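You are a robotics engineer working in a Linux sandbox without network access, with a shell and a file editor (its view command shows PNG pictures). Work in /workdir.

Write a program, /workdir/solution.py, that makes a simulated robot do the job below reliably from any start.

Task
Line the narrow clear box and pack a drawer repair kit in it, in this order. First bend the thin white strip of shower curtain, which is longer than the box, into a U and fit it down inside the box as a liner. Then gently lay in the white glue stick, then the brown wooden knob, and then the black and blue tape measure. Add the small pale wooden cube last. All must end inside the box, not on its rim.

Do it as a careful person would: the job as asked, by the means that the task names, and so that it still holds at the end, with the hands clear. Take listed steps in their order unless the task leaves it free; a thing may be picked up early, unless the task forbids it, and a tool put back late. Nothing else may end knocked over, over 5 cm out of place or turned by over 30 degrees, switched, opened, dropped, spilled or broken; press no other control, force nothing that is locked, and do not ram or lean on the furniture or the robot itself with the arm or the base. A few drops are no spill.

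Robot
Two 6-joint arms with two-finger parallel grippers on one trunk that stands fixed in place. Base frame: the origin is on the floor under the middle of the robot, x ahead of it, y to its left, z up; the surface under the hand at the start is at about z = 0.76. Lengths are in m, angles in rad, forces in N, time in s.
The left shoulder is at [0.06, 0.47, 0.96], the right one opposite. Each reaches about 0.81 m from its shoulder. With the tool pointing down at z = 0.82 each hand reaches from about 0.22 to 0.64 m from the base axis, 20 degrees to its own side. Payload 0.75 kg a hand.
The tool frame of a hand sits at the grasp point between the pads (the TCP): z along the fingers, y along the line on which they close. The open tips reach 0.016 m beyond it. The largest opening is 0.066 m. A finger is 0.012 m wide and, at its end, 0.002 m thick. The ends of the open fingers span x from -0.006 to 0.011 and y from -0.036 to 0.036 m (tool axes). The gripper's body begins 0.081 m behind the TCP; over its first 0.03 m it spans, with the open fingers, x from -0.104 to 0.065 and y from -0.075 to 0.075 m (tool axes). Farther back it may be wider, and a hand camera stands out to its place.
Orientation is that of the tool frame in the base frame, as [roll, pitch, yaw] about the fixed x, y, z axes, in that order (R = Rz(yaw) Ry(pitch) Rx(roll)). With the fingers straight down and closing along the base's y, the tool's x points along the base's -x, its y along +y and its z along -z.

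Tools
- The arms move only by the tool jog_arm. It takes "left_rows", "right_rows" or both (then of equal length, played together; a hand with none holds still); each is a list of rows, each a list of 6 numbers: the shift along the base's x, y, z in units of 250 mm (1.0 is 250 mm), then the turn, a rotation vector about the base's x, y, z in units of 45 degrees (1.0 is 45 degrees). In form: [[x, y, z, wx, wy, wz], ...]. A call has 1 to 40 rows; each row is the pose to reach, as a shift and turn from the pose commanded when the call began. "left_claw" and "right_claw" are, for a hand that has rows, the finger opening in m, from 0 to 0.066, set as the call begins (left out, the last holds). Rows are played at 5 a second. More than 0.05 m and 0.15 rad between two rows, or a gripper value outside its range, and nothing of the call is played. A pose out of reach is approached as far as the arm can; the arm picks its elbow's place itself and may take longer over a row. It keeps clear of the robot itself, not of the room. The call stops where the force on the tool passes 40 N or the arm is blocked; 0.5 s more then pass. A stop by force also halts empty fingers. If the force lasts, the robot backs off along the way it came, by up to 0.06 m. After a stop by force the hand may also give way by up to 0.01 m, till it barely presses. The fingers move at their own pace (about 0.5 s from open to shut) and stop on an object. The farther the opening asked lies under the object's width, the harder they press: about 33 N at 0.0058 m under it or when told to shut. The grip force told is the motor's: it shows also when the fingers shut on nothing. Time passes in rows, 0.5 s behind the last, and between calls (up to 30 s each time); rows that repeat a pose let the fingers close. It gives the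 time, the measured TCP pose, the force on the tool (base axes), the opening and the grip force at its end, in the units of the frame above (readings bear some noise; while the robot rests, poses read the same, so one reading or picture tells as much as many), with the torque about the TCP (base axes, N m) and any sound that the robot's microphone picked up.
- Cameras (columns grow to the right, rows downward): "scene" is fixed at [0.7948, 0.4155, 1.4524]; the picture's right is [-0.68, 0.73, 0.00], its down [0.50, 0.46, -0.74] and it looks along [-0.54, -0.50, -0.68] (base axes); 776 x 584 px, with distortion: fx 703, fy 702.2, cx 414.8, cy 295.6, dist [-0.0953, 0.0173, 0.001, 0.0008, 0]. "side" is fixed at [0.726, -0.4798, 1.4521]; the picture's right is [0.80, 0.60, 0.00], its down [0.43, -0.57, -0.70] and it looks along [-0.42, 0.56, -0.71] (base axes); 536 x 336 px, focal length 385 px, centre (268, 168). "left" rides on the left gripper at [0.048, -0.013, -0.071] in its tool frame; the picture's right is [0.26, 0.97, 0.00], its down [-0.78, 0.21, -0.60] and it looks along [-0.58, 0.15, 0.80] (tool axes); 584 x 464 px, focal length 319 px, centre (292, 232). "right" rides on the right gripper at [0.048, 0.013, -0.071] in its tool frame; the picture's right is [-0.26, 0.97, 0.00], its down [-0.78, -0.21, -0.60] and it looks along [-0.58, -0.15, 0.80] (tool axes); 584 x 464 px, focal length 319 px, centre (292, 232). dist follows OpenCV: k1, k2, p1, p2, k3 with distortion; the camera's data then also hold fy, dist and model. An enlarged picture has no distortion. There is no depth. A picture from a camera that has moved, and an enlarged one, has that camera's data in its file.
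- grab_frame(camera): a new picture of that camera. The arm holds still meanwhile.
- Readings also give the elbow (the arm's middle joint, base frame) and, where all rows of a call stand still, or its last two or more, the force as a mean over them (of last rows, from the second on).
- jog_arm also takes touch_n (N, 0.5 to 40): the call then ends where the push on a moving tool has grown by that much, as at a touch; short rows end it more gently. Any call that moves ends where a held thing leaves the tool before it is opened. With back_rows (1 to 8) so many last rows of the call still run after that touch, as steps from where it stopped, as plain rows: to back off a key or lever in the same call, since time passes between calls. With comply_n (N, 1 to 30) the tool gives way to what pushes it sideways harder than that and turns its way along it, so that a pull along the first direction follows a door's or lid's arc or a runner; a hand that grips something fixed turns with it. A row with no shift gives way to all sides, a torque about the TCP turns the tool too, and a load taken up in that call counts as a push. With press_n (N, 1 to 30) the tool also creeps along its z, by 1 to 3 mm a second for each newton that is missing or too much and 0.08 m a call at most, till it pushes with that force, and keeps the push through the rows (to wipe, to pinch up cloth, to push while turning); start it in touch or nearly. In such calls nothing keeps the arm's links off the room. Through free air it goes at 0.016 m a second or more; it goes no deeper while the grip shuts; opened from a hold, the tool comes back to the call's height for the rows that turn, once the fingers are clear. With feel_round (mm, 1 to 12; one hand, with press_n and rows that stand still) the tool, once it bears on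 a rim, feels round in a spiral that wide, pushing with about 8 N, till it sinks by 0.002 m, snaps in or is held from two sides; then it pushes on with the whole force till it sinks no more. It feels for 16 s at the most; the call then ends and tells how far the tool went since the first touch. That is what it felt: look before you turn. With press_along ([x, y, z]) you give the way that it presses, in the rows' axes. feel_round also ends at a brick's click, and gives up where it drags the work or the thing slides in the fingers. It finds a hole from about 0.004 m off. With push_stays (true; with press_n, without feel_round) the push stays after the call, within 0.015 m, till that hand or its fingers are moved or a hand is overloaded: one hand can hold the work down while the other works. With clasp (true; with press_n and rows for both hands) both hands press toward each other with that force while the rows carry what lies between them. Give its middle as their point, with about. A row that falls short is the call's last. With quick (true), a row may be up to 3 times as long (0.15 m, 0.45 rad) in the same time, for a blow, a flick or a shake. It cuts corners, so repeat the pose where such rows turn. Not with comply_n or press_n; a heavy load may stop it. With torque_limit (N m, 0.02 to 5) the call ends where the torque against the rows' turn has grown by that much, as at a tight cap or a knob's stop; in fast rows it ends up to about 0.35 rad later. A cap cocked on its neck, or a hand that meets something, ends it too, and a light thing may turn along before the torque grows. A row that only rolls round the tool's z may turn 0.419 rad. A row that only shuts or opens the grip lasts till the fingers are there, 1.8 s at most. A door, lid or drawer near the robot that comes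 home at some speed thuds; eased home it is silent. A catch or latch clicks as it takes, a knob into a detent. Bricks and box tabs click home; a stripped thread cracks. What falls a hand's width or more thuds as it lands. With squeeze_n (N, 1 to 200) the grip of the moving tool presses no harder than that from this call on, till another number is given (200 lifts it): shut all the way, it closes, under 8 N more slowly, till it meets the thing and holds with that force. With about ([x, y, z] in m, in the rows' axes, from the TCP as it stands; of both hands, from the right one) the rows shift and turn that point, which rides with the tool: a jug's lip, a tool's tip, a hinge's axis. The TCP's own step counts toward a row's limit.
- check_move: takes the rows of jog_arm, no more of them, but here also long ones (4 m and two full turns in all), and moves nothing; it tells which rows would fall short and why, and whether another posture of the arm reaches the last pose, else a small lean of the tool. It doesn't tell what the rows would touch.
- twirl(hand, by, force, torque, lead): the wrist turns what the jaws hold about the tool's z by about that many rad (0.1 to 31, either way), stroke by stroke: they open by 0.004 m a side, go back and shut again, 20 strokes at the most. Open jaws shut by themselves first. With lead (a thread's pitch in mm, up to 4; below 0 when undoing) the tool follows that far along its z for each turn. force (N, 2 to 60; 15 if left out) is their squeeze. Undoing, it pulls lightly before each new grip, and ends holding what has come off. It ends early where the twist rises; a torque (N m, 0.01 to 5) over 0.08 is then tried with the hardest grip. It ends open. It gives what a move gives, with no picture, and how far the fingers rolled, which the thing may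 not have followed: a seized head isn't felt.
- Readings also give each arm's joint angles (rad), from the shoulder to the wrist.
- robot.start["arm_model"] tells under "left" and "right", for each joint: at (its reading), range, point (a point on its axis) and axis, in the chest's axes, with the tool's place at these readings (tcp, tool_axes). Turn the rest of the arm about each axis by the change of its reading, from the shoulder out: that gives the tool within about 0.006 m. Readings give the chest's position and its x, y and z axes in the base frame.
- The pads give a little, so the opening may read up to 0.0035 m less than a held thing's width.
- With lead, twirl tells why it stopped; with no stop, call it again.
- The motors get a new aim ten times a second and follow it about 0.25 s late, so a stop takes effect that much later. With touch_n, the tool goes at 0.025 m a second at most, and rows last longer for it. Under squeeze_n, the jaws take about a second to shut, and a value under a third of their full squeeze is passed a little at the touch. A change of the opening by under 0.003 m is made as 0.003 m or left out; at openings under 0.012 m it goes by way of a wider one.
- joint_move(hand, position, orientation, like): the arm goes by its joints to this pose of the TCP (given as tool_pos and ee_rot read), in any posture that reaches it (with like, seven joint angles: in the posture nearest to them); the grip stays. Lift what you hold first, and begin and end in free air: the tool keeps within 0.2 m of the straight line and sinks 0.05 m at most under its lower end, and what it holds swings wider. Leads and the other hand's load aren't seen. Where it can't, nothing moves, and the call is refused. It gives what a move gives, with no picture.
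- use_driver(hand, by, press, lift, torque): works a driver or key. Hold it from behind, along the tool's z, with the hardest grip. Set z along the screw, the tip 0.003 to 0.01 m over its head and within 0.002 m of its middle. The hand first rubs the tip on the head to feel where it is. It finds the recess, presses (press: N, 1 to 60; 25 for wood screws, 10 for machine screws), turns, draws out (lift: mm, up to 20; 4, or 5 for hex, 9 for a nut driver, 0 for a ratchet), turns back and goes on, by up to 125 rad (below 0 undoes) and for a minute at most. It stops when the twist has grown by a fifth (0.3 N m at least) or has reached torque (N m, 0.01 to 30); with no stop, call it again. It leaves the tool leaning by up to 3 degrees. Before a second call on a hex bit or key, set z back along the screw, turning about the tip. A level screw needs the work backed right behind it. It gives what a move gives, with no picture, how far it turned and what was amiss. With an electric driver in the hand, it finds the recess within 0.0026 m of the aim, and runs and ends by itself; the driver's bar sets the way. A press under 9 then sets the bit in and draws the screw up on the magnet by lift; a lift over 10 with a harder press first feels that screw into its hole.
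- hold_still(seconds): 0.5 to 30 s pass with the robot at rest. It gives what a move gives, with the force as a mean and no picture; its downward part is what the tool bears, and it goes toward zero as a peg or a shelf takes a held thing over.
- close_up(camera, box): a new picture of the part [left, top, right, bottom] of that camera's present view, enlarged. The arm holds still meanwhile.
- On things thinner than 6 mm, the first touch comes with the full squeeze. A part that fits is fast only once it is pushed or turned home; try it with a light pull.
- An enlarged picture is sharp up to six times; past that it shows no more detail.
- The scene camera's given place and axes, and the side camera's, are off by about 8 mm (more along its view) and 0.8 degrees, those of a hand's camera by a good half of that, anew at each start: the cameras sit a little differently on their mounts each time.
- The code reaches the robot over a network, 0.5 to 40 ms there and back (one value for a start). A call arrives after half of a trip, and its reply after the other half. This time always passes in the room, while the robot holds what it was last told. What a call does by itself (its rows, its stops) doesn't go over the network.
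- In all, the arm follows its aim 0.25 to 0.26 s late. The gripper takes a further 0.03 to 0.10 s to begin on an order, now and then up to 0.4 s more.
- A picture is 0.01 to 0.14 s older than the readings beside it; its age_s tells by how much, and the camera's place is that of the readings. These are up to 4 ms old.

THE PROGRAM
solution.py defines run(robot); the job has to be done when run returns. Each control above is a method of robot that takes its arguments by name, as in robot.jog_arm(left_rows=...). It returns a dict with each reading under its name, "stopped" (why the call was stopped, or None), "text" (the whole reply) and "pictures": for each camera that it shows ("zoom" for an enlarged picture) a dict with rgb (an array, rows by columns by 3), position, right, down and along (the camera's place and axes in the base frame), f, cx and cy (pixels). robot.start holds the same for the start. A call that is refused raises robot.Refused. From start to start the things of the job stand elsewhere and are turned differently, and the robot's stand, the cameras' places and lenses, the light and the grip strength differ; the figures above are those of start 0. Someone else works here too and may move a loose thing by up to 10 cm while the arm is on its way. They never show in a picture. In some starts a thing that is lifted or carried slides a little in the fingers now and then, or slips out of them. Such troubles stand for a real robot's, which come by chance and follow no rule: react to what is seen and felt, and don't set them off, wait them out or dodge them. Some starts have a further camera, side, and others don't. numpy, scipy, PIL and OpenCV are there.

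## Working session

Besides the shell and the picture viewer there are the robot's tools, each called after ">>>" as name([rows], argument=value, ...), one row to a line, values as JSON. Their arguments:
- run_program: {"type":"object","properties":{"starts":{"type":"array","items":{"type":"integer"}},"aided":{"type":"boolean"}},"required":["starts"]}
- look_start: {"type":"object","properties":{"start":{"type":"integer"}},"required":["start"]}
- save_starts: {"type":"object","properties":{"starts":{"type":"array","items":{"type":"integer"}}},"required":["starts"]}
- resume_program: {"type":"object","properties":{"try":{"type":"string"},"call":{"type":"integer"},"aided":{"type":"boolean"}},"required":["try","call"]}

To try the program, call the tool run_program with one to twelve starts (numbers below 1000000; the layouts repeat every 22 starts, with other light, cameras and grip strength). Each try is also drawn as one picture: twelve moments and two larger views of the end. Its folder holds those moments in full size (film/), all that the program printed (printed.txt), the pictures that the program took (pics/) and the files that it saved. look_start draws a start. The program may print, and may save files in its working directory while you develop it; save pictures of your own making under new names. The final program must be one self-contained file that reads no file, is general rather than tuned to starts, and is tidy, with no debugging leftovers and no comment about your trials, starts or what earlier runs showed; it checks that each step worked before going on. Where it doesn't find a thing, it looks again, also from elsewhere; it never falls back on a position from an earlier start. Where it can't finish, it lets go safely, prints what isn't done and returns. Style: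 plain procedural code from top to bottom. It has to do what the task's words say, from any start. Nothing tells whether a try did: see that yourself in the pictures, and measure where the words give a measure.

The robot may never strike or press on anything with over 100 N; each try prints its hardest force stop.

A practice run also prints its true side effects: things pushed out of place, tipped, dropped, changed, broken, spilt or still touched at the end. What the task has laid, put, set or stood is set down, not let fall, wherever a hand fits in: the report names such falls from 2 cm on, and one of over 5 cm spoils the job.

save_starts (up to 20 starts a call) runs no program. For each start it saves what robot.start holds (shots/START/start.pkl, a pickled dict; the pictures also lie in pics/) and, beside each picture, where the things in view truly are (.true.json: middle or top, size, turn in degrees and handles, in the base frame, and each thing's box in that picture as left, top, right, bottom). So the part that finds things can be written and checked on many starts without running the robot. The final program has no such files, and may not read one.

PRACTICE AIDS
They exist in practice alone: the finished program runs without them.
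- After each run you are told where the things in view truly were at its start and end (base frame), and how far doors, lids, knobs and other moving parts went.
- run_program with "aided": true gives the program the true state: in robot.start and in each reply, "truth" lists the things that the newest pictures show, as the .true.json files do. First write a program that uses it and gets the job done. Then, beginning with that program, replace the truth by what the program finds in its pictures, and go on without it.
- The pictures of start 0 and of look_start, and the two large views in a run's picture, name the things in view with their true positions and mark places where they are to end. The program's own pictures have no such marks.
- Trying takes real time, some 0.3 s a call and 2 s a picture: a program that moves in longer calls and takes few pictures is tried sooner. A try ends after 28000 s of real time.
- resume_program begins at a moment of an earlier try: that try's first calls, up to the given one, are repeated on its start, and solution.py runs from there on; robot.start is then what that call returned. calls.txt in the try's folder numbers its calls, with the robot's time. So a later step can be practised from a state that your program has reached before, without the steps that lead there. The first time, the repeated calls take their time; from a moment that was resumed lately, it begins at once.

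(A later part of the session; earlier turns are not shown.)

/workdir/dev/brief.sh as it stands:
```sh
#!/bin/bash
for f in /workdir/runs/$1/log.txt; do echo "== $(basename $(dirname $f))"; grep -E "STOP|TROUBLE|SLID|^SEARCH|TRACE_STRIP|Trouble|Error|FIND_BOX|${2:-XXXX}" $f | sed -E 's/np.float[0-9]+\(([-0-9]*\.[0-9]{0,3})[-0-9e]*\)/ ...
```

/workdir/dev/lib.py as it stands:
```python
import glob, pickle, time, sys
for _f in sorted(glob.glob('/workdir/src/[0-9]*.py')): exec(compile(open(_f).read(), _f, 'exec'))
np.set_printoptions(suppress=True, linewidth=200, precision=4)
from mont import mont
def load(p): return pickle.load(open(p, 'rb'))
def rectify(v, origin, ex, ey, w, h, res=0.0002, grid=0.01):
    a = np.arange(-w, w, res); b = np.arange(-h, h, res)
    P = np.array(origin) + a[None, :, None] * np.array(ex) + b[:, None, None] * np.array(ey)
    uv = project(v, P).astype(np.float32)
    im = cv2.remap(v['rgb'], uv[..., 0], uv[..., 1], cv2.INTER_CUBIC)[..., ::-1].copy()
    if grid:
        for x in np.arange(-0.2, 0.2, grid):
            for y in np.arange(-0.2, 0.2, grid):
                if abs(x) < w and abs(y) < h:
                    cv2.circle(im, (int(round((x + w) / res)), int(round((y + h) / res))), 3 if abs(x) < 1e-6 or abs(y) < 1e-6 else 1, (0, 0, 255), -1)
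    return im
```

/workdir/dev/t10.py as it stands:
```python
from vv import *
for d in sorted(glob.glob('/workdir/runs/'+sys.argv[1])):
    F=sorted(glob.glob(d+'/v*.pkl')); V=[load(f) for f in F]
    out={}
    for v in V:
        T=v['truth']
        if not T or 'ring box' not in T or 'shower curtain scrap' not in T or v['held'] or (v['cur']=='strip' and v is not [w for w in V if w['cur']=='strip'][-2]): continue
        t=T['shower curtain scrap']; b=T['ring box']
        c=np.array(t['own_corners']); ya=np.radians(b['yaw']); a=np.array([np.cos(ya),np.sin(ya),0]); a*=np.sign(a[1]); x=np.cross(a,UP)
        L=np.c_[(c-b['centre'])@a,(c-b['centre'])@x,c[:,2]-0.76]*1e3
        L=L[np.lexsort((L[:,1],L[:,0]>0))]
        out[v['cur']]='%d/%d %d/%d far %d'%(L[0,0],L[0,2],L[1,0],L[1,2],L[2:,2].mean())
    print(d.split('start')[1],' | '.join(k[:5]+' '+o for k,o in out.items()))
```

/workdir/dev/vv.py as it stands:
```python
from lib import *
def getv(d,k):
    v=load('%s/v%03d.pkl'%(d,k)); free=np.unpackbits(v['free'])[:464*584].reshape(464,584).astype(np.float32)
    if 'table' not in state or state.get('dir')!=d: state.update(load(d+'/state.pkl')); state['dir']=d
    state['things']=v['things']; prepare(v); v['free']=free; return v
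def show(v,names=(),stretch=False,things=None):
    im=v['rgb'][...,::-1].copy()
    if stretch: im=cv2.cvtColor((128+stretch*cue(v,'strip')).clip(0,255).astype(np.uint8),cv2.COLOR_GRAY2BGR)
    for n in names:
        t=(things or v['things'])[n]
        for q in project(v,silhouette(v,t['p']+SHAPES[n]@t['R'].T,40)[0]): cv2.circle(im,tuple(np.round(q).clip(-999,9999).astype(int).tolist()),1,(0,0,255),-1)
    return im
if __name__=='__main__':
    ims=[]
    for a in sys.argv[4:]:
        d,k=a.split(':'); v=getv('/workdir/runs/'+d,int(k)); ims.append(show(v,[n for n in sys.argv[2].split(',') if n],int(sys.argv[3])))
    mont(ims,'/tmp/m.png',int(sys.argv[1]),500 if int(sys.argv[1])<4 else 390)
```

>>> run_program(starts=[44,45,46,47,48,49,50,51,52,53,54,55], aided=true)

```text
start 44: the program ran to its end; ended at 294 s after 226 calls; force stops 0; side effects: none; picture: runs/032_start44/film.png
truly, at the start (base frame, m): shower curtain scrap middle [0.37, -0.2, 0.761], its own corners [[0.264, -0.178, 0.76], [0.268, -0.238, 0.76], [0.476, -0.222, 0.76], [0.472, -0.162, 0.76]], 100% lying open; ring box top [0.4, 0.0, 0.764], turned -90.0 degrees; glue stick middle [0.28, 0.0, 0.774], turned 0.0 degrees; old wooden knob middle [0.42, 0.259, 0.773], turned -31.0 degrees; tape measure middle [0.333, 0.239, 0.793], turned -162.0 degrees; wooden block middle [0.459, -0.262, 0.772], turned -40.0 degrees; ring box middle [0.4, 0.0, 0.79], turned -90.0 degrees; trial board middle [0.28, 0.0, 0.764], turned -90.0 degrees; clear gem middle [0.528, 0.063, 0.767], turned -137.0 degrees; clear gem middle [0.536, 0.088, 0.767], turned 155.0 degrees; black gem middle [0.532, 0.205, 0.767], turned 67.0 degrees; white dish middle [0.555, 0.075, 0.773], turned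 -90.0 degrees; clear gem middle [0.549, 0.047, 0.767], turned -8.0 degrees; clear gem middle [0.557, 0.071, 0.767], turned -133.0 degrees; clear gem middle [0.564, 0.093, 0.767], turned -67.0 degrees; orange gem middle [0.53, 0.242, 0.767], turned 91.0 degrees
truly, at the end (base frame, m): shower curtain scrap middle [0.401, -0.012, 0.78], its own corners [[0.375, -0.063, 0.826], [0.416, -0.076, 0.832], [0.425, 0.063, 0.794], [0.372, 0.06, 0.789]], 70% lying open; ring box top [0.4, 0.0, 0.764], turned -90.0 degrees; glue stick middle [0.383, 0.003, 0.77], turned -180.0 degrees; old wooden knob middle [0.42, 0.259, 0.773], turned -31.0 degrees; tape measure middle [0.333, 0.239, 0.793], turned -162.0 degrees; wooden block middle [0.459, -0.262, 0.772], turned -40.0 degrees; ring box middle [0.4, 0.0, 0.79], turned -90.0 degrees; gem cluster middle [0.537, -0.337, 0.763], turned 40.0 degrees; gem cluster middle [0.562, -0.395, 0.763], turned -82.0 degrees; gem cluster middle [0.524, -0.178, 0.763], turned -15.0 degrees; green dish middle [0.555, 0.375, 0.773], turned -90.0 degrees; orange gem middle [0.53, 0.242, 0.767], turned 91.0 degrees; black gem middle [0.532, 0.205, 0.767], turned 67.0 degrees; black gem middle [0.552, 0.231, 0.767], turned -136.0 degrees; blue gem middle [0.563, 0.252, 0.767], turned -90.0 degrees; blue dish middle [0.555, 0.225, 0.773], turned -90.0 degrees

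start 45: the program ran to its end; ended at 313 s after 234 calls; force stops 0; side effects: none; picture: runs/032_start45/film.png
truly, at the start (base frame, m): shower curtain scrap middle [0.37, -0.2, 0.761], its own corners [[0.264, -0.178, 0.76], [0.268, -0.238, 0.76], [0.476, -0.222, 0.76], [0.472, -0.162, 0.76]], 100% lying open; ring box top [0.4, 0.0, 0.764], turned -90.0 degrees; glue stick middle [0.28, 0.0, 0.774], turned 0.0 degrees; old wooden knob middle [0.28, 0.208, 0.773], turned 29.0 degrees; tape measure middle [0.42, 0.253, 0.793], turned -13.0 degrees; wooden block middle [0.287, -0.392, 0.772], turned 116.0 degrees; ring box middle [0.4, 0.0, 0.79], turned -90.0 degrees; trial board middle [0.28, 0.0, 0.764], turned -90.0 degrees; clear gem middle [0.528, 0.063, 0.767], turned -137.0 degrees; clear gem middle [0.536, 0.088, 0.767], turned 155.0 degrees; black gem middle [0.532, 0.205, 0.767], turned 67.0 degrees; white dish middle [0.555, 0.075, 0.773], turned -90.0 degrees; clear gem middle [0.549, 0.047, 0.767], turned -8.0 degrees; clear gem middle [0.557, 0.071, 0.767], turned -133.0 degrees; clear gem middle [0.564, 0.093, 0.767], turned -67.0 degrees; orange gem middle [0.53, 0.242, 0.767], turned 91.0 degrees
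truly, at the end (base frame, m): shower curtain scrap middle [0.401, -0.013, 0.778], its own corners [[0.38, -0.074, 0.822], [0.417, -0.071, 0.784], [0.429, 0.06, 0.793], [0.376, 0.063, 0.788]], 69% lying open; ring box top [0.4, 0.0, 0.764], turned -90.0 degrees; glue stick middle [0.384, 0.001, 0.77], turned -179.0 degrees; old wooden knob middle [0.28, 0.208, 0.773], turned 29.0 degrees; tape measure middle [0.42, 0.253, 0.793], turned -13.0 degrees; wooden block middle [0.287, -0.392, 0.772], turned 116.0 degrees; ring box middle [0.4, 0.0, 0.79], turned -90.0 degrees; gem cluster middle [0.537, -0.337, 0.763], turned 40.0 degrees; gem cluster middle [0.562, -0.395, 0.763], turned -82.0 degrees; gem cluster middle [0.524, -0.178, 0.763], turned -15.0 degrees; green dish middle [0.555, 0.375, 0.773], turned -90.0 degrees; orange gem middle [0.53, 0.242, 0.767], turned 91.0 degrees; black gem middle [0.532, 0.205, 0.767], turned 67.0 degrees; black gem middle [0.552, 0.231, 0.767], turned -136.0 degrees; blue gem middle [0.563, 0.252, 0.767], turned -90.0 degrees; blue dish middle [0.555, 0.225, 0.773], turned -90.0 degrees

start 46: the program ran to its end; ended at 320 s after 271 calls; force stops 0; side effects: none; picture: runs/032_start46/film.png
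truly, at the start (base frame, m): shower curtain scrap middle [0.37, -0.2, 0.761], its own corners [[0.264, -0.178, 0.76], [0.268, -0.238, 0.76], [0.476, -0.222, 0.76], [0.472, -0.162, 0.76]], 100% lying open; ring box top [0.407, 0.002, 0.764], turned -97.0 degrees; glue stick middle [0.28, 0.0, 0.774], turned 0.0 degrees; old wooden knob middle [0.307, 0.18, 0.773], turned 177.0 degrees; tape measure middle [0.407, 0.311, 0.793], turned 20.0 degrees; wooden block middle [0.342, -0.266, 0.772], turned 161.0 degrees; ring box middle [0.407, 0.002, 0.79], turned -97.0 degrees; trial board middle [0.28, 0.0, 0.764], turned -90.0 degrees; gem cluster middle [0.524, -0.178, 0.763], turned -15.0 degrees; gem cluster middle [0.552, -0.116, 0.763], turned -70.0 degrees; gem cluster middle [0.537, -0.337, 0.763], turned 40.0 degrees; clear gem middle [0.528, 0.063, 0.767], turned -137.0 degrees; clear gem middle [0.549, 0.047, 0.767], turned -8.0 degrees; clear gem middle [0.536, 0.088, 0.767], turned 154.0 degrees; white dish middle [0.555, 0.075, 0.773], turned -90.0 degrees; black gem middle [0.532, 0.205, 0.767], turned 67.0 degrees
truly, at the end (base frame, m): shower curtain scrap middle [0.405, -0.012, 0.778], its own corners [[0.369, -0.052, 0.82], [0.407, -0.078, 0.828], [0.443, 0.057, 0.79], [0.391, 0.069, 0.787]], 70% lying open; ring box top [0.407, 0.002, 0.764], turned -97.0 degrees; glue stick middle [0.426, 0.002, 0.77], turned -5.0 degrees; old wooden knob middle [0.398, -0.034, 0.778], turned -132.0 degrees; tape measure middle [0.405, 0.024, 0.798], turned -94.0 degrees; wooden block middle [0.398, -0.031, 0.803], turned 173.0 degrees; ring box middle [0.407, 0.002, 0.79], turned -97.0 degrees; orange gem middle [0.53, 0.242, 0.767], turned 91.0 degrees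; gem cluster middle [0.537, -0.337, 0.763], turned 40.0 degrees; gem cluster middle [0.524, -0.178, 0.763], turned -15.0 degrees; black gem middle [0.532, 0.205, 0.767], turned 67.0 degrees; black gem middle [0.552, 0.231, 0.767], turned -136.0 degrees; blue dish middle [0.555, 0.225, 0.773], turned -90.0 degrees; blue gem middle [0.563, 0.252, 0.767], turned -90.0 degrees; orange gem middle [0.559, 0.209, 0.767], turned -83.0 degrees; green dish middle [0.555, 0.375, 0.773], turned -90.0 degrees

start 47: the program ran to its end; ended at 345 s after 287 calls; force stops 0; side effects: none; picture: runs/032_start47/film.png
truly, at the start (base frame, m): shower curtain scrap middle [0.37, -0.2, 0.761], its own corners [[0.264, -0.178, 0.76], [0.268, -0.238, 0.76], [0.476, -0.222, 0.76], [0.472, -0.162, 0.76]], 100% lying open; ring box top [0.404, 0.019, 0.764], turned 97.0 degrees; glue stick middle [0.28, 0.0, 0.774], turned 0.0 degrees; old wooden knob middle [0.393, 0.16, 0.773], turned 146.0 degrees; tape measure middle [0.322, 0.232, 0.793], turned -104.0 degrees; wooden block middle [0.235, -0.369, 0.772], turned 129.0 degrees; ring box middle [0.404, 0.019, 0.79], turned 97.0 degrees; trial board middle [0.28, 0.0, 0.764], turned -90.0 degrees; gem cluster middle [0.524, -0.178, 0.763], turned -15.0 degrees; gem cluster middle [0.552, -0.116, 0.763], turned -70.0 degrees; black gem middle [0.532, 0.205, 0.767], turned 67.0 degrees; clear gem middle [0.536, 0.088, 0.767], turned 155.0 degrees; clear gem middle [0.528, 0.063, 0.767], turned -137.0 degrees; orange gem middle [0.53, 0.242, 0.767], turned 91.0 degrees; white dish middle [0.555, 0.075, 0.773], turned -90.0 degrees; blue dish middle [0.555, 0.225, 0.773], turned -90.0 degrees
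truly, at the end (base frame, m): shower curtain scrap middle [0.406, 0.007, 0.777], its own corners [[0.392, -0.057, 0.822], [0.429, -0.049, 0.784], [0.425, 0.081, 0.789], [0.37, 0.079, 0.789]], 69% lying open; ring box top [0.403, 0.019, 0.764], turned 98.0 degrees; glue stick middle [0.43, 0.022, 0.77], turned 7.0 degrees; old wooden knob middle [0.409, -0.018, 0.778], turned -152.0 degrees; tape measure middle [0.397, 0.039, 0.798], turned -82.0 degrees; wooden block middle [0.409, -0.017, 0.803], turned 158.0 degrees; ring box middle [0.403, 0.019, 0.79], turned 98.0 degrees; orange gem middle [0.53, 0.242, 0.767], turned 91.0 degrees; gem cluster middle [0.524, -0.178, 0.763], turned -15.0 degrees; black gem middle [0.532, 0.205, 0.767], turned 67.0 degrees; black gem middle [0.552, 0.231, 0.767], turned -136.0 degrees; gem cluster middle [0.537, -0.337, 0.763], turned 40.0 degrees; blue dish middle [0.555, 0.225, 0.773], turned -90.0 degrees; blue gem middle [0.563, 0.252, 0.767], turned -90.0 degrees; green dish middle [0.555, 0.375, 0.773], turned -90.0 degrees; orange gem middle [0.559, 0.209, 0.767], turned -83.0 degrees

start 48: the program ran to its end; ended at 279 s after 207 calls; force stops 0; side effects: none; picture: runs/032_start48/film.png
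truly, at the start (base frame, m): shower curtain scrap middle [0.42, -0.25, 0.761], its own corners [[0.314, -0.228, 0.76], [0.318, -0.288, 0.76], [0.526, -0.272, 0.76], [0.522, -0.212, 0.76]], 100% lying open; ring box top [0.45, -0.05, 0.764], turned -90.0 degrees; glue stick middle [0.33, -0.05, 0.774], turned 0.0 degrees; old wooden knob middle [0.356, 0.239, 0.773], turned 145.0 degrees; tape measure middle [0.447, 0.085, 0.793], turned 90.0 degrees; wooden block middle [0.446, -0.483, 0.772], turned -96.0 degrees; ring box middle [0.45, -0.05, 0.79], turned -90.0 degrees; trial board middle [0.33, -0.05, 0.764], turned -90.0 degrees; gem cluster middle [0.574, -0.228, 0.763], turned -15.0 degrees; gem cluster middle [0.602, -0.166, 0.763], turned -70.0 degrees; clear gem middle [0.578, 0.013, 0.767], turned -137.0 degrees; clear gem middle [0.586, 0.038, 0.767], turned 155.0 degrees; black gem middle [0.582, 0.155, 0.767], turned 67.0 degrees; orange gem middle [0.58, 0.192, 0.767], turned 91.0 degrees
truly, at the end (base frame, m): shower curtain scrap middle [0.495, 0.038, 0.773], its own corners [[0.481, 0.059, 0.801], [0.521, 0.077, 0.784], [0.479, 0.021, 0.76], [0.43, 0.025, 0.782]], 42% lying open; ring box top [0.45, -0.05, 0.764], turned -90.0 degrees; glue stick middle [0.33, -0.05, 0.774], turned 0.0 degrees; old wooden knob middle [0.356, 0.239, 0.773], turned 145.0 degrees; tape measure middle [0.447, 0.085, 0.793], turned 90.0 degrees; wooden block middle [0.446, -0.483, 0.772], turned -96.0 degrees; ring box middle [0.45, -0.05, 0.79], turned -90.0 degrees; trial board middle [0.33, -0.05, 0.764], turned -90.0 degrees; gem cluster middle [0.574, -0.228, 0.763], turned -15.0 degrees; gem cluster middle [0.602, -0.166, 0.763], turned -70.0 degrees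; clear gem middle [0.578, 0.013, 0.767], turned -137.0 degrees; clear gem middle [0.599, -0.003, 0.767], turned -8.0 degrees; clear gem middle [0.586, 0.038, 0.767], turned 155.0 degrees; gem cluster middle [0.587, -0.387, 0.763], turned 40.0 degrees; white dish middle [0.605, 0.025, 0.773], turned -90.0 degrees; clear gem middle [0.607, 0.021, 0.767], turned -133.0 degrees

start 49: the program ran to its end; ended at 351 s after 287 calls; force stops 0; side effects: none; picture: runs/032_start49/film.png
truly, at the start (base frame, m): shower curtain scrap middle [0.37, -0.2, 0.761], its own corners [[0.264, -0.178, 0.76], [0.268, -0.238, 0.76], [0.476, -0.222, 0.76], [0.472, -0.162, 0.76]], 100% lying open; ring box top [0.412, -0.018, 0.764], turned 98.0 degrees; glue stick middle [0.28, 0.0, 0.774], turned 0.0 degrees; old wooden knob middle [0.256, 0.269, 0.773], turned -5.0 degrees; tape measure middle [0.416, 0.145, 0.793], turned 153.0 degrees; wooden block middle [0.296, -0.331, 0.772], turned -88.0 degrees; ring box middle [0.412, -0.018, 0.79], turned 98.0 degrees; trial board middle [0.28, 0.0, 0.764], turned -90.0 degrees; gem cluster middle [0.524, -0.178, 0.763], turned -15.0 degrees; clear gem middle [0.528, 0.063, 0.767], turned -137.0 degrees; gem cluster middle [0.552, -0.116, 0.763], turned -70.0 degrees; clear gem middle [0.536, 0.088, 0.767], turned 155.0 degrees; black gem middle [0.532, 0.205, 0.767], turned 67.0 degrees; white dish middle [0.555, 0.075, 0.773], turned -90.0 degrees; clear gem middle [0.549, 0.047, 0.767], turned -8.0 degrees; clear gem middle [0.557, 0.071, 0.767], turned -133.0 degrees
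truly, at the end (base frame, m): shower curtain scrap middle [0.412, -0.025, 0.767], its own corners [[0.417, -0.045, 0.764], [0.439, -0.074, 0.769], [0.429, 0.041, 0.792], [0.379, 0.044, 0.79]], 67% lying open; ring box top [0.411, -0.018, 0.764], turned 99.0 degrees; glue stick middle [0.434, -0.018, 0.77], turned 11.0 degrees; old wooden knob middle [0.416, -0.059, 0.778], turned 19.0 degrees; tape measure middle [0.406, 0.003, 0.798], turned 99.0 degrees; wooden block middle [0.418, -0.056, 0.804], turned 9.0 degrees; ring box middle [0.411, -0.018, 0.79], turned 99.0 degrees; orange gem middle [0.53, 0.242, 0.767], turned 91.0 degrees; black gem middle [0.532, 0.205, 0.767], turned 67.0 degrees; gem cluster middle [0.537, -0.337, 0.763], turned 40.0 degrees; black gem middle [0.552, 0.231, 0.767], turned -136.0 degrees; blue dish middle [0.555, 0.225, 0.773], turned -90.0 degrees; gem cluster middle [0.524, -0.178, 0.763], turned -15.0 degrees; blue gem middle [0.563, 0.252, 0.767], turned -90.0 degrees; orange gem middle [0.559, 0.209, 0.767], turned -83.0 degrees; black gem middle [0.579, 0.223, 0.767], turned 165.0 degrees

start 50: the program ran to its end; ended at 352 s after 304 calls; force stops 0; side effects: none; picture: runs/032_start50/film.png
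truly, at the start (base frame, m): shower curtain scrap middle [0.37, -0.2, 0.761], its own corners [[0.264, -0.178, 0.76], [0.268, -0.238, 0.76], [0.476, -0.222, 0.76], [0.472, -0.162, 0.76]], 100% lying open; ring box top [0.4, 0.0, 0.764], turned -90.0 degrees; glue stick middle [0.28, 0.0, 0.774], turned 0.0 degrees; old wooden knob middle [0.268, 0.176, 0.773], turned -113.0 degrees; tape measure middle [0.416, 0.237, 0.793], turned 65.0 degrees; wooden block middle [0.339, -0.269, 0.772], turned 163.0 degrees; ring box middle [0.4, 0.0, 0.79], turned -90.0 degrees; trial board middle [0.28, 0.0, 0.764], turned -90.0 degrees; gem cluster middle [0.524, -0.178, 0.763], turned -15.0 degrees; clear gem middle [0.528, 0.063, 0.767], turned -137.0 degrees; clear gem middle [0.536, 0.088, 0.767], turned 155.0 degrees; gem cluster middle [0.552, -0.116, 0.763], turned -70.0 degrees; black gem middle [0.532, 0.205, 0.767], turned 67.0 degrees; white dish middle [0.555, 0.075, 0.773], turned -90.0 degrees; gem cluster middle [0.537, -0.337, 0.763], turned 40.0 degrees; clear gem middle [0.549, 0.047, 0.767], turned -8.0 degrees
truly, at the end (base frame, m): shower curtain scrap middle [0.403, -0.012, 0.778], its own corners [[0.385, -0.074, 0.822], [0.426, -0.071, 0.824], [0.428, 0.061, 0.791], [0.374, 0.061, 0.79]], 70% lying open; ring box top [0.401, -0.001, 0.764], turned -90.0 degrees; glue stick middle [0.382, 0.001, 0.77], turned 0.0 degrees; old wooden knob middle [0.405, -0.036, 0.778], turned -74.0 degrees; tape measure middle [0.405, 0.02, 0.798], turned 90.0 degrees; wooden block middle [0.404, -0.038, 0.803], turned 164.0 degrees; ring box middle [0.401, -0.001, 0.79], turned -90.0 degrees; orange gem middle [0.53, 0.242, 0.767], turned 91.0 degrees; black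 gem middle [0.532, 0.205, 0.767], turned 67.0 degrees; black gem middle [0.552, 0.231, 0.767], turned -136.0 degrees; gem cluster middle [0.537, -0.337, 0.763], turned 40.0 degrees; blue dish middle [0.555, 0.225, 0.773], turned -90.0 degrees; gem cluster middle [0.524, -0.178, 0.763], turned -15.0 degrees; blue gem middle [0.563, 0.252, 0.767], turned -90.0 degrees; orange gem middle [0.559, 0.209, 0.767], turned -83.0 degrees; green dish middle [0.555, 0.375, 0.773], turned -90.0 degrees

start 51: the program ran to its end; ended at 354 s after 289 calls; force stops 0; side effects: none; picture: runs/032_start51/film.png
truly, at the start (base frame, m): shower curtain scrap middle [0.37, -0.2, 0.761], its own corners [[0.264, -0.178, 0.76], [0.268, -0.238, 0.76], [0.476, -0.222, 0.76], [0.472, -0.162, 0.76]], 100% lying open; ring box top [0.4, 0.0, 0.764], turned -90.0 degrees; glue stick middle [0.28, 0.0, 0.774], turned 0.0 degrees; old wooden knob middle [0.365, 0.235, 0.773], turned 61.0 degrees; tape measure middle [0.361, 0.147, 0.793], turned -176.0 degrees; wooden block middle [0.38, -0.338, 0.772], turned -83.0 degrees; ring box middle [0.4, 0.0, 0.79], turned -90.0 degrees; trial board middle [0.28, 0.0, 0.764], turned -90.0 degrees; black gem middle [0.532, 0.205, 0.767], turned 67.0 degrees; clear gem middle [0.536, 0.088, 0.767], turned 154.0 degrees; clear gem middle [0.528, 0.063, 0.767], turned -137.0 degrees; orange gem middle [0.53, 0.242, 0.767], turned 91.0 degrees; blue dish middle [0.555, 0.225, 0.773], turned -90.0 degrees; white dish middle [0.555, 0.075, 0.773], turned -90.0 degrees; black gem middle [0.552, 0.231, 0.767], turned -136.0 degrees; orange gem middle [0.559, 0.209, 0.767], turned -83.0 degrees
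truly, at the end (base frame, m): shower curtain scrap middle [0.402, -0.006, 0.775], its own corners [[0.376, -0.062, 0.807], [0.419, -0.073, 0.814], [0.428, 0.063, 0.802], [0.374, 0.062, 0.793]], 69% lying open; ring box top [0.4, 0.0, 0.764], turned -90.0 degrees; glue stick middle [0.38, 0.008, 0.77], turned 2.0 degrees; old wooden knob middle [0.41, -0.042, 0.778], turned 78.0 degrees; tape measure middle [0.403, 0.021, 0.798], turned 91.0 degrees; wooden block middle [0.411, -0.042, 0.803], turned -90.0 degrees; ring box middle [0.4, 0.0, 0.79], turned -90.0 degrees; orange gem middle [0.53, 0.242, 0.767], turned 91.0 degrees; black gem middle [0.532, 0.205, 0.767], turned 67.0 degrees; gem cluster middle [0.537, -0.337, 0.763], turned 40.0 degrees; gem cluster middle [0.524, -0.178, 0.763], turned -15.0 degrees; black gem middle [0.552, 0.231, 0.767], turned -136.0 degrees; blue dish middle [0.555, 0.225, 0.773], turned -90.0 degrees; blue gem middle [0.563, 0.252, 0.767], turned -90.0 degrees; orange gem middle [0.559, 0.209, 0.767], turned -83.0 degrees; green dish middle [0.555, 0.375, 0.773], turned -90.0 degrees

start 52: the program ran to its end; ended at 329 s after 274 calls; force stops 0; side effects: none; picture: runs/032_start52/film.png
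truly, at the start (base frame, m): shower curtain scrap middle [0.37, -0.2, 0.761], its own corners [[0.264, -0.178, 0.76], [0.268, -0.238, 0.76], [0.476, -0.222, 0.76], [0.472, -0.162, 0.76]], 100% lying open; ring box top [0.408, -0.045, 0.764], turned 100.0 degrees; glue stick middle [0.28, 0.0, 0.774], turned 0.0 degrees; old wooden knob middle [0.315, 0.176, 0.773], turned 58.0 degrees; tape measure middle [0.443, 0.179, 0.793], turned -78.0 degrees; wooden block middle [0.354, -0.292, 0.772], turned 98.0 degrees; ring box middle [0.408, -0.045, 0.79], turned 100.0 degrees; trial board middle [0.28, 0.0, 0.764], turned -90.0 degrees; clear gem middle [0.528, 0.063, 0.767], turned -137.0 degrees; clear gem middle [0.536, 0.088, 0.767], turned 155.0 degrees; clear gem middle [0.549, 0.047, 0.767], turned -8.0 degrees; white dish middle [0.555, 0.075, 0.773], turned -90.0 degrees; clear gem middle [0.557, 0.071, 0.767], turned -133.0 degrees; black gem middle [0.532, 0.205, 0.767], turned 67.0 degrees; clear gem middle [0.564, 0.093, 0.767], turned -67.0 degrees; orange gem middle [0.53, 0.242, 0.767], turned 91.0 degrees
truly, at the end (base frame, m): shower curtain scrap middle [0.408, -0.049, 0.774], its own corners [[0.386, -0.106, 0.792], [0.426, -0.113, 0.767], [0.427, 0.02, 0.806], [0.373, 0.016, 0.803]], 69% lying open; ring box top [0.408, -0.045, 0.764], turned 100.0 degrees; glue stick middle [0.389, -0.05, 0.77], turned -170.0 degrees; old wooden knob middle [0.42, -0.082, 0.778], turned 90.0 degrees; tape measure middle [0.407, -0.025, 0.798], turned -79.0 degrees; wooden block middle [0.42, -0.084, 0.803], turned 175.0 degrees; ring box middle [0.408, -0.045, 0.79], turned 100.0 degrees; orange gem middle [0.53, 0.242, 0.767], turned 91.0 degrees; gem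 cluster middle [0.537, -0.337, 0.763], turned 40.0 degrees; black gem middle [0.532, 0.205, 0.767], turned 67.0 degrees; black gem middle [0.552, 0.231, 0.767], turned -136.0 degrees; blue dish middle [0.555, 0.225, 0.773], turned -90.0 degrees; orange gem middle [0.559, 0.209, 0.767], turned -83.0 degrees; blue gem middle [0.563, 0.252, 0.767], turned -90.0 degrees; gem cluster middle [0.524, -0.178, 0.763], turned -15.0 degrees; gem cluster middle [0.562, -0.395, 0.763], turned -82.0 degrees

start 53: the program ran to its end; ended at 409 s after 294 calls; force stops 0; side effects: none; picture: runs/032_start53/film.png
truly, at the start (base frame, m): shower curtain scrap middle [0.37, -0.15, 0.761], its own corners [[0.264, -0.128, 0.76], [0.268, -0.188, 0.76], [0.476, -0.172, 0.76], [0.472, -0.112, 0.76]], 100% lying open; ring box top [0.4, 0.05, 0.764], turned -90.0 degrees; glue stick middle [0.28, 0.05, 0.774], turned 0.0 degrees; old wooden knob middle [0.278, 0.33, 0.773], turned 89.0 degrees; tape measure middle [0.444, 0.32, 0.793], turned 0.0 degrees; wooden block middle [0.255, -0.248, 0.772], turned 109.0 degrees; ring box middle [0.4, 0.05, 0.79], turned -90.0 degrees; trial board middle [0.28, 0.05, 0.764], turned -90.0 degrees; gem cluster middle [0.524, -0.128, 0.763], turned -15.0 degrees; clear gem middle [0.528, 0.113, 0.767], turned -137.0 degrees; clear gem middle [0.536, 0.138, 0.767], turned 154.0 degrees; black gem middle [0.532, 0.255, 0.767], turned 67.0 degrees; gem cluster middle [0.552, -0.066, 0.763], turned -70.0 degrees; orange gem middle [0.53, 0.292, 0.767], turned 91.0 degrees; white dish middle [0.555, 0.125, 0.773], turned -90.0 degrees; clear gem middle [0.549, 0.097, 0.767], turned -8.0 degrees
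truly, at the end (base frame, m): shower curtain scrap middle [0.4, 0.048, 0.777], its own corners [[0.374, -0.014, 0.801], [0.422, -0.02, 0.817], [0.429, 0.112, 0.806], [0.374, 0.116, 0.815]], 70% lying open; ring box top [0.4, 0.05, 0.764], turned -90.0 degrees; glue stick middle [0.417, 0.054, 0.77], turned -1.0 degrees; old wooden knob middle [0.278, 0.33, 0.773], turned 89.0 degrees; tape measure middle [0.444, 0.32, 0.793], turned 0.0 degrees; wooden block middle [0.255, -0.248, 0.772], turned 109.0 degrees; ring box middle [0.4, 0.05, 0.79], turned -90.0 degrees; gem cluster middle [0.537, -0.287, 0.763], turned 40.0 degrees; gem cluster middle [0.562, -0.346, 0.763], turned -82.0 degrees; orange gem middle [0.53, 0.292, 0.767], turned 91.0 degrees; black gem middle [0.532, 0.255, 0.767], turned 67.0 degrees; green dish middle [0.555, 0.425, 0.773], turned -90.0 degrees; black gem middle [0.552, 0.281, 0.767], turned -136.0 degrees; blue dish middle [0.555, 0.275, 0.773], turned -90.0 degrees; blue gem middle [0.563, 0.302, 0.767], turned -90.0 degrees; orange gem middle [0.559, 0.259, 0.767], turned -83.0 degrees
truly, parts that move: glue gun switch slides from 0 (shut) to 10 (open) mm: 0 at the start, 0 to 0 on the way, 0 at the end

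start 54: the program ran to its end; ended at 321 s after 275 calls; force stops 0; side effects: none; picture: runs/032_start54/film.png
truly, at the start (base frame, m): shower curtain scrap middle [0.37, -0.2, 0.761], its own corners [[0.264, -0.178, 0.76], [0.268, -0.238, 0.76], [0.476, -0.222, 0.76], [0.472, -0.162, 0.76]], 100% lying open; ring box top [0.415, -0.02, 0.764], turned -76.0 degrees; glue stick middle [0.28, 0.0, 0.774], turned 0.0 degrees; old wooden knob middle [0.333, 0.202, 0.773], turned -175.0 degrees; tape measure middle [0.332, 0.273, 0.793], turned 48.0 degrees; wooden block middle [0.274, -0.264, 0.772], turned 139.0 degrees; ring box middle [0.415, -0.02, 0.79], turned -76.0 degrees; trial board middle [0.28, 0.0, 0.764], turned -90.0 degrees; clear gem middle [0.528, 0.063, 0.767], turned -137.0 degrees; clear gem middle [0.536, 0.088, 0.767], turned 154.0 degrees; black gem middle [0.532, 0.205, 0.767], turned 67.0 degrees; white dish middle [0.555, 0.075, 0.773], turned -90.0 degrees; clear gem middle [0.549, 0.047, 0.767], turned -8.0 degrees; clear gem middle [0.557, 0.071, 0.767], turned -133.0 degrees; clear gem middle [0.564, 0.093, 0.767], turned -67.0 degrees; orange gem middle [0.53, 0.242, 0.767], turned 91.0 degrees
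truly, at the end (base frame, m): shower curtain scrap middle [0.421, -0.029, 0.776], its own corners [[0.404, -0.09, 0.816], [0.451, -0.085, 0.82], [0.431, 0.045, 0.798], [0.386, 0.046, 0.786]], 68% lying open; ring box top [0.415, -0.02, 0.764], turned -76.0 degrees; glue stick middle [0.435, -0.009, 0.77], turned 16.0 degrees; old wooden knob middle [0.425, -0.059, 0.778], turned -125.0 degrees; tape measure middle [0.407, 0.004, 0.798], turned -77.0 degrees; wooden block middle [0.423, -0.054, 0.803], turned -167.0 degrees; ring box middle [0.415, -0.02, 0.79], turned -76.0 degrees; orange gem middle [0.53, 0.242, 0.767], turned 91.0 degrees; gem cluster middle [0.537, -0.337, 0.763], turned 40.0 degrees; black gem middle [0.532, 0.205, 0.767], turned 67.0 degrees; black gem middle [0.552, 0.231, 0.767], turned -136.0 degrees; blue dish middle [0.555, 0.225, 0.773], turned -90.0 degrees; gem cluster middle [0.524, -0.178, 0.763], turned -15.0 degrees; blue gem middle [0.563, 0.252, 0.767], turned -90.0 degrees; orange gem middle [0.559, 0.209, 0.767], turned -83.0 degrees; black gem middle [0.579, 0.223, 0.767], turned 165.0 degrees

start 55: the program ran to its end; ended at 320 s after 271 calls; force stops 0; side effects: none; picture: runs/032_start55/film.png
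truly, at the start (base frame, m): shower curtain scrap middle [0.37, -0.2, 0.761], its own corners [[0.264, -0.178, 0.76], [0.268, -0.238, 0.76], [0.476, -0.222, 0.76], [0.472, -0.162, 0.76]], 100% lying open; ring box top [0.416, 0.009, 0.764], turned -92.0 degrees; glue stick middle [0.28, 0.0, 0.774], turned 0.0 degrees; old wooden knob middle [0.302, 0.233, 0.773], turned -107.0 degrees; tape measure middle [0.434, 0.258, 0.793], turned 138.0 degrees; wooden block middle [0.299, -0.357, 0.772], turned -76.0 degrees; ring box middle [0.416, 0.009, 0.79], turned -92.0 degrees; trial board middle [0.28, 0.0, 0.764], turned -90.0 degrees; gem cluster middle [0.524, -0.178, 0.763], turned -15.0 degrees; gem cluster middle [0.552, -0.116, 0.763], turned -70.0 degrees; black gem middle [0.532, 0.205, 0.767], turned 67.0 degrees; orange gem middle [0.53, 0.242, 0.767], turned 91.0 degrees; gem cluster middle [0.537, -0.337, 0.763], turned 40.0 degrees; clear gem middle [0.536, 0.088, 0.767], turned 155.0 degrees; clear gem middle [0.528, 0.063, 0.767], turned -137.0 degrees; blue dish middle [0.555, 0.225, 0.773], turned -90.0 degrees
truly, at the end (base frame, m): shower curtain scrap middle [0.418, -0.003, 0.776], its own corners [[0.389, -0.053, 0.79], [0.437, -0.056, 0.786], [0.447, 0.061, 0.792], [0.401, 0.079, 0.785]], 66% lying open; ring box top [0.416, 0.009, 0.764], turned -92.0 degrees; glue stick middle [0.44, 0.008, 0.77], turned -1.0 degrees; old wooden knob middle [0.414, -0.029, 0.778], turned -61.0 degrees; tape measure middle [0.418, 0.032, 0.798], turned 86.0 degrees; wooden block middle [0.413, -0.027, 0.803], turned -33.0 degrees; ring box middle [0.416, 0.009, 0.79], turned -92.0 degrees; orange gem middle [0.53, 0.242, 0.767], turned 91.0 degrees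; black gem middle [0.532, 0.205, 0.767], turned 67.0 degrees; gem cluster middle [0.524, -0.178, 0.763], turned -15.0 degrees; black gem middle [0.552, 0.231, 0.767], turned -136.0 degrees; blue dish middle [0.555, 0.225, 0.773], turned -90.0 degrees; gem cluster middle [0.537, -0.337, 0.763], turned 40.0 degrees; blue gem middle [0.563, 0.252, 0.767], turned -90.0 degrees; orange gem middle [0.559, 0.209, 0.767], turned -83.0 degrees; green dish middle [0.555, 0.375, 0.773], turned -90.0 degrees
```

```bash
cd /workdir && dev/brief.sh '032*'; cd dev; OMP_NUM_THREADS=1 python3 t10.py '032*'
```

```text
== 032_start44
(-0.008, 0.999);(-0.008, 0.999);(4.163, 0.996);SEARCH stick #155;SEARCH -> stick;TROUBLE Packing the stick: the stick is not in the box;SEARCH stick #165;TROUBLE Stopped, as the stick is not to be seen. Not in the box: stick, knob, tape, cube.;
== 032_start45
(-0.010, 0.999);(-0.001, 0.999);(-0.004, 0.999);(-0.004, 0.999);SEARCH stick #160;SEARCH -> stick;TROUBLE Packing the stick: the stick is not in the box;SEARCH stick #170;SEARCH -> stick;TROUBLE Packing the stick: the left arm was stopped: out of reach;SEARCH stick #179;TROUBLE Stopped, as the stick is not to be seen. Not in the box: stick, knob, tape, cube.;
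== 032_start46
(-0.004, 0.999);(0.004, -0.072);(-0.004, 0.999);
== 032_start47
(-0.007, 0.999);(4.163, 0.999);(-0.002, 0.998);TROUBLE Packing the stick: the stick is not where it was;SEARCH stick #112;SEARCH -> stick;
== 032_start48
(0.030, -0.029);(0.025, 0.167);(-0.014, 0.204);STOP call 119 stopped in row 5 (right hand): the held thing left the tool;TROUBLE Lining the box: the strip slipped out of the fingers;SEARCH strip #120;SEARCH -> folded strip;TROUBLE Lining the box: no arm reaches an end of the strip;SEARCH folded strip #130;SEARCH -> folded strip;TROUBLE Lining the box: no arm reaches an end of the strip;SEARCH folded strip #137;SEARCH -> folded strip;TROUBLE Lining the box: no arm reaches an end of the strip;SEARCH folded strip #144;SEARCH -> folded strip;TROUBLE Lining the box: no arm reaches an end of the strip;SEARCH folded strip #151;SEARCH -> folded strip;TROUBLE Lining the box: no arm reaches an end of the strip;SEARCH folded strip #158;SEARCH -> folded strip;TROUBLE Lining the box: no arm reaches an end of the strip;SEARCH folded strip #165;SEARCH -> folded strip;TROUBLE Lining the box: no arm reaches an end of the strip;SEARCH folded strip #172;SEARCH -> strip;TROUBLE Stopped, as the strip could not be laid in. Not in the box: liner, stick, knob, tape, cube.;
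== 032_start49
(-0.001, 0.999);(0.003, 0.999);(-0.004, 0.996);TROUBLE Packing the knob: the knob is not where it was;SEARCH knob #158;SEARCH -> knob;
== 032_start50
(0.001, 0.999);(-0.001, 0.999);(-0.004, 0.999);TROUBLE Packing the stick: the stick is not where it was;SEARCH stick #114;SEARCH -> stick;
== 032_start51
(4.163, 0.999);(-0.001, 0.999);(-0.004, 0.999);TROUBLE Packing the stick: the stick is not where it was;SEARCH stick #111;SEARCH -> stick;
== 032_start52
(0.016, 0.999);(0.003, 0.999);(-0.002, 0.999);(-0.004, 0.998);
== 032_start53
(0.043, 0.864);(0.009, 0.999);(0.001, 0.999);(0.001, 0.999);(0.001, 0.998);SEARCH stick #168;TROUBLE Packing the stick: the stick is not to be seen;SEARCH stick #230;TROUBLE Stopped, as the stick is not to be seen. Not in the box: stick, knob, tape, cube.;
== 032_start54
(-0.007, 0.999);(-0.005, 0.999);(-0.004, 0.999);
== 032_start55
(-0.002, 0.999);(0.001, 0.999);(0.001, 0.999);
44 strip -64/66 -76/71 far 35 | stick -63/65 -76/71 far 31
45 strip -75/64 -71/27 far 32 | stick -74/61 -71/24 far 30
46 strip -73/62 -71/32 far 30 | stick -56/67 -79/65 far 28 | knob -57/58 -79/68 far 28 | tape -58/59 -79/67 far 28 | cube -58/59 -79/67 far 28
47 strip -74/63 -70/30 far 33 | stick -65/63 -71/30 far 30 | knob -74/61 -70/24 far 31 | tape -73/61 -69/24 far 29 | cube -73/61 -70/24 far 29
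48 strip 75/22 71/0 far 32
49 strip -74/58 -70/29 far 36 | stick -45/44 -60/9 far 34 | knob -27/4 -60/8 far 34 | tape -27/4 -59/9 far 31 | cube -27/4 -59/9 far 31
50 strip -75/65 -71/64 far 33 | stick -74/62 -71/64 far 30 | knob -73/63 -69/64 far 30 | tape -74/61 -69/63 far 30 | cube -73/61 -69/63 far 30
51 strip -64/53 -74/59 far 50 | stick -62/49 -74/58 far 41 | knob -62/46 -74/53 far 41 | tape -61/47 -73/53 far 38 | cube -62/47 -73/53 far 37
52 strip -59/49 -69/15 far 53 | stick -53/28 -69/6 far 46 | knob -56/31 -70/6 far 46 | tape -56/32 -70/6 far 44 | cube -56/32 -70/7 far 44
53 strip -62/42 -74/58 far 57 | stick -64/41 -70/56 far 50
54 strip -68/54 -72/58 far 50 | stick -67/55 -70/59 far 38 | knob -66/54 -70/58 far 38 | tape -65/56 -71/59 far 31 | cube -65/55 -71/59 far 32
55 strip -71/35 -60/28 far 36 | stick -71/34 -57/26 far 32 | knob -66/30 -60/22 far 32 | tape -63/30 -63/26 far 28 | cube -62/30 -64/26 far 28
```

```bash
cd /workdir && sed -n '/LINE_BOX/,/SEARCH strip/p' runs/032_start48/log.txt | cut -c1-170; cd dev; OMP_NUM_THREADS=1 python3 vv.py 3 "" 0 032_start48:1 032_start48:2 032_start48:3 032_start48:4 032_start48:5 032_start48:6
```

```text
LINE_BOX strip #73
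PLAN_LINER  #73
PLAN_LINER -> ('right', 1, 1, 0.35)
PINCH_STRIP  #73
  move l [0.42  0.243 0.254] err [ 0.4  0.4 -6.8] 1.5 F [-14.   8.  -6.] gap 0.066 #74 
  move r [ 0.34  -0.257  0.13 ] err [-4.  -1.1 -3.3] 2.5 F [ -8. -10.  -1.] gap 0.0198 #75 
  move r [ 0.34  -0.257  0.042] err [-2.1 -1.7 -0.3] 0.1 F [2. 2. 5.] gap 0.0198 #76 
  look 1 r  box [0.45, -0.05, 0.79] y-90.0 t0 strip [0.42, -0.25, 0.761] top 0.764
  look 2 l  box [0.45, -0.05, 0.79] y-90.0 t0 strip [0.42, -0.25, 0.761] top 0.764
  fit strip [1, 2] [ 0.4197 -0.2512  0.756 ] y4.2 moved [-1.7  0.   0. ] clear 0.86 seen 1.45
  fit strip [1, 2] [ 0.4204 -0.2512  0.756 ] y4.2 moved [-1.  0.  0.] clear 0.86 seen 1.43
  move r [ 0.338 -0.257  0.017] err [-0.2  0.2 -0.6] 0.2 F [2. 0. 6.] gap 0.0198 #82 
  move r [ 0.338 -0.257 -0.005] err [2.2 1.7 9.9] 0.8 F [-9. -8. 21.] gap 0.0202 #83 
  grip r 0.0000 gap 0.0014 #84
  move r [ 0.352 -0.256  0.049] err [0.2 2.4 0.6] 0.6 F [-2. -1. -8.] gap 0.0012 #85 
  move r [ 0.418 -0.251  0.262] err [ 2.2  1.8 -5.1] 0.9 F [-13.  -9.  -7.] gap 0.0012 #86 
DRAPE ('right', 1, 0.13999999999999999) #86
  move r [0.454 0.038 0.26 ] err [1.2 1.2 5.6] 0.6 F [-0.  2. -6.] gap 0.0006 #91 
  move r [0.454 0.038 0.195] err [-2.5 -3.9 -4.9] 0.7 F [ 2. -0.  5.] gap 0.0006 #92 
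  move r [ 0.453 -0.007  0.176] err [0.3 1.6 7.1] 0.9 F [14. 12. -4.] gap 0.0006 #93 
  move r [ 0.453 -0.047  0.156] err [-0.7  0.5  1.2] 0.4 F [13. 10. -5.] gap 0.0006 #94 
  look 3 l  box [0.45, -0.05, 0.79] y-90.0 t0 strip [0.478, -0.015, 0.85] top 0.922
TRACE_STRIP -> (np.float64(0.03000000000000007), np.float32(-0.029668028))
  fit box [3] [ 0.45   -0.0535  0.756 ] y89.7 moved [-3.1 -1.7  0. ] clear 0.54 seen 0.32
  fit box [3] [ 0.4442 -0.05    0.756 ] y84.2 moved [-8.9  1.8  0. ] clear 0.63 seen 0.41
SKEW_ON_RIM -> (np.float64(0.03000000000000007), np.float32(-0.029668028))
  move r [ 0.453 -0.007  0.176] err [ 1.4 -0.  -6.4] 0.7 F [-7. -7.  3.] gap 0.0006 #97 
  move r [0.454 0.038 0.195] err [-0.5 -0.9 -3.1] 0.3 F [-10. -11.   1.] gap 0.0006 #98 
  move r [0.454 0.038 0.26 ] err [1.7 1.7 7.4] 1.0 F [ 0.  1. -8.] gap 0.0006 #99 
  move r [0.451 0.037 0.26 ] err [ 0.7 -0.1  2.2] 0.5 F [13. 12. -3.] gap 0.0006 #100 
  move r [0.451 0.037 0.195] err [-1.8 -1.6 -7.7] 1.0 F [ 2. -1.  4.] gap 0.0006 #101 
  move r [ 0.45  -0.008  0.176] err [0.5 1.2 7.7] 0.9 F [ 8.  9. -6.] gap 0.0006 #102 
  move r [ 0.45  -0.048  0.156] err [-2.2 -0.4  1.6] 0.5 F [10. 11. -5.] gap 0.0006 #103 
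  look 4 l  box [0.45, -0.05, 0.79] y-90.0 t0 strip [0.481, -0.034, 0.85] top 0.927
TRACE_STRIP -> (np.float64(0.025500000000000064), np.float32(0.16791776))
  fit box [4] [ 0.4506 -0.0523  0.756 ] y88.3 moved [0.5 1.1 0. ] clear 0.71 seen 0.35
  fit box [4] [ 0.4662 -0.0554  0.756 ] y92.0 moved [16.2 -1.9  0. ] clear 0.73 seen 0.45
SKEW_ON_RIM -> (np.float64(0.025500000000000064), np.float32(0.16791776))
  move r [ 0.45  -0.008  0.176] err [ 1.6 -1.2 -8.8] 1.0 F [-8. -9.  4.] gap 0.0006 #106 
  move r [0.451 0.037 0.195] err [ 1.1  1.  -2.9] 0.5 F [ -9. -11.   5.] gap 0.0006 #107 
  move r [0.451 0.037 0.26 ] err [1.3 1.8 7.7] 1.1 F [-0.  2. -7.] gap 0.0006 #108 
  move r [0.453 0.038 0.26 ] err [ 0.2 -0.1  1.4] 0.7 F [12. 13. -1.] gap 0.0006 #109 
  move r [0.453 0.038 0.195] err [-1.  -0.8 -6.8] 0.6 F [-10. -10.   3.] gap 0.0006 #110 
  move r [ 0.452 -0.007  0.176] err [-0.5  0.8  8.9] 0.8 F [10. 13. -5.] gap 0.0006 #111 
  move r [ 0.451 -0.047  0.156] err [-0.9 -0.2  1.9] 0.3 F [ 9. 10. -7.] gap 0.0006 #112 
  look 5 l  box [0.45, -0.05, 0.79] y-90.0 t0 strip [0.478, -0.04, 0.849] top 0.925
TRACE_STRIP -> (np.float64(-0.014999999999999972), np.float32(0.20435116))
  fit box [5] [ 0.4526 -0.0544  0.756 ] y89.9 moved [ 2.1 -2.1  0. ] clear 0.88 seen 0.39
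  fit box [5] [ 0.4525 -0.0542  0.756 ] y89.7 moved [ 1.9 -1.9  0. ] clear 0.87 seen 0.39
SKEW_ON_RIM -> (np.float64(-0.014999999999999972), np.float32(0.20435116))
  move r [ 0.452 -0.007  0.176] err [ 0.1 -1.9 -8.9] 0.9 F [-8. -9.  4.] gap 0.0006 #115 
  move r [0.453 0.038 0.195] err [ 0.7  1.8 -2.7] 0.5 F [ -8. -10.   2.] gap 0.0006 #116 
  move r [0.453 0.038 0.26 ] err [1.8 2.  7.2] 0.9 F [-1.  3. -7.] gap 0.0006 #117 
  move r [0.453 0.036 0.26 ] err [-0.7  0.3  0.8] 0.3 F [-0.  3. -5.] gap 0.0006 #118 
STOP call 119 stopped in row 5 (right hand): the held thing left the tool; the commanded pose is now the measured one | right joints allow a turn about the tool's z of: [
  move r [0.453 0.036 0.195] err [ 0.  -1.1 27.9] 0.7 F [0. 1. 2.] gap 0.0 #119 stopped in row 5 (right hand): the held thing left the tool; the commanded pose is now the
  grip r 0.0204 gap 0.02 #120
TROUBLE Lining the box: the strip slipped out of the fingers
SEARCH strip #120
```

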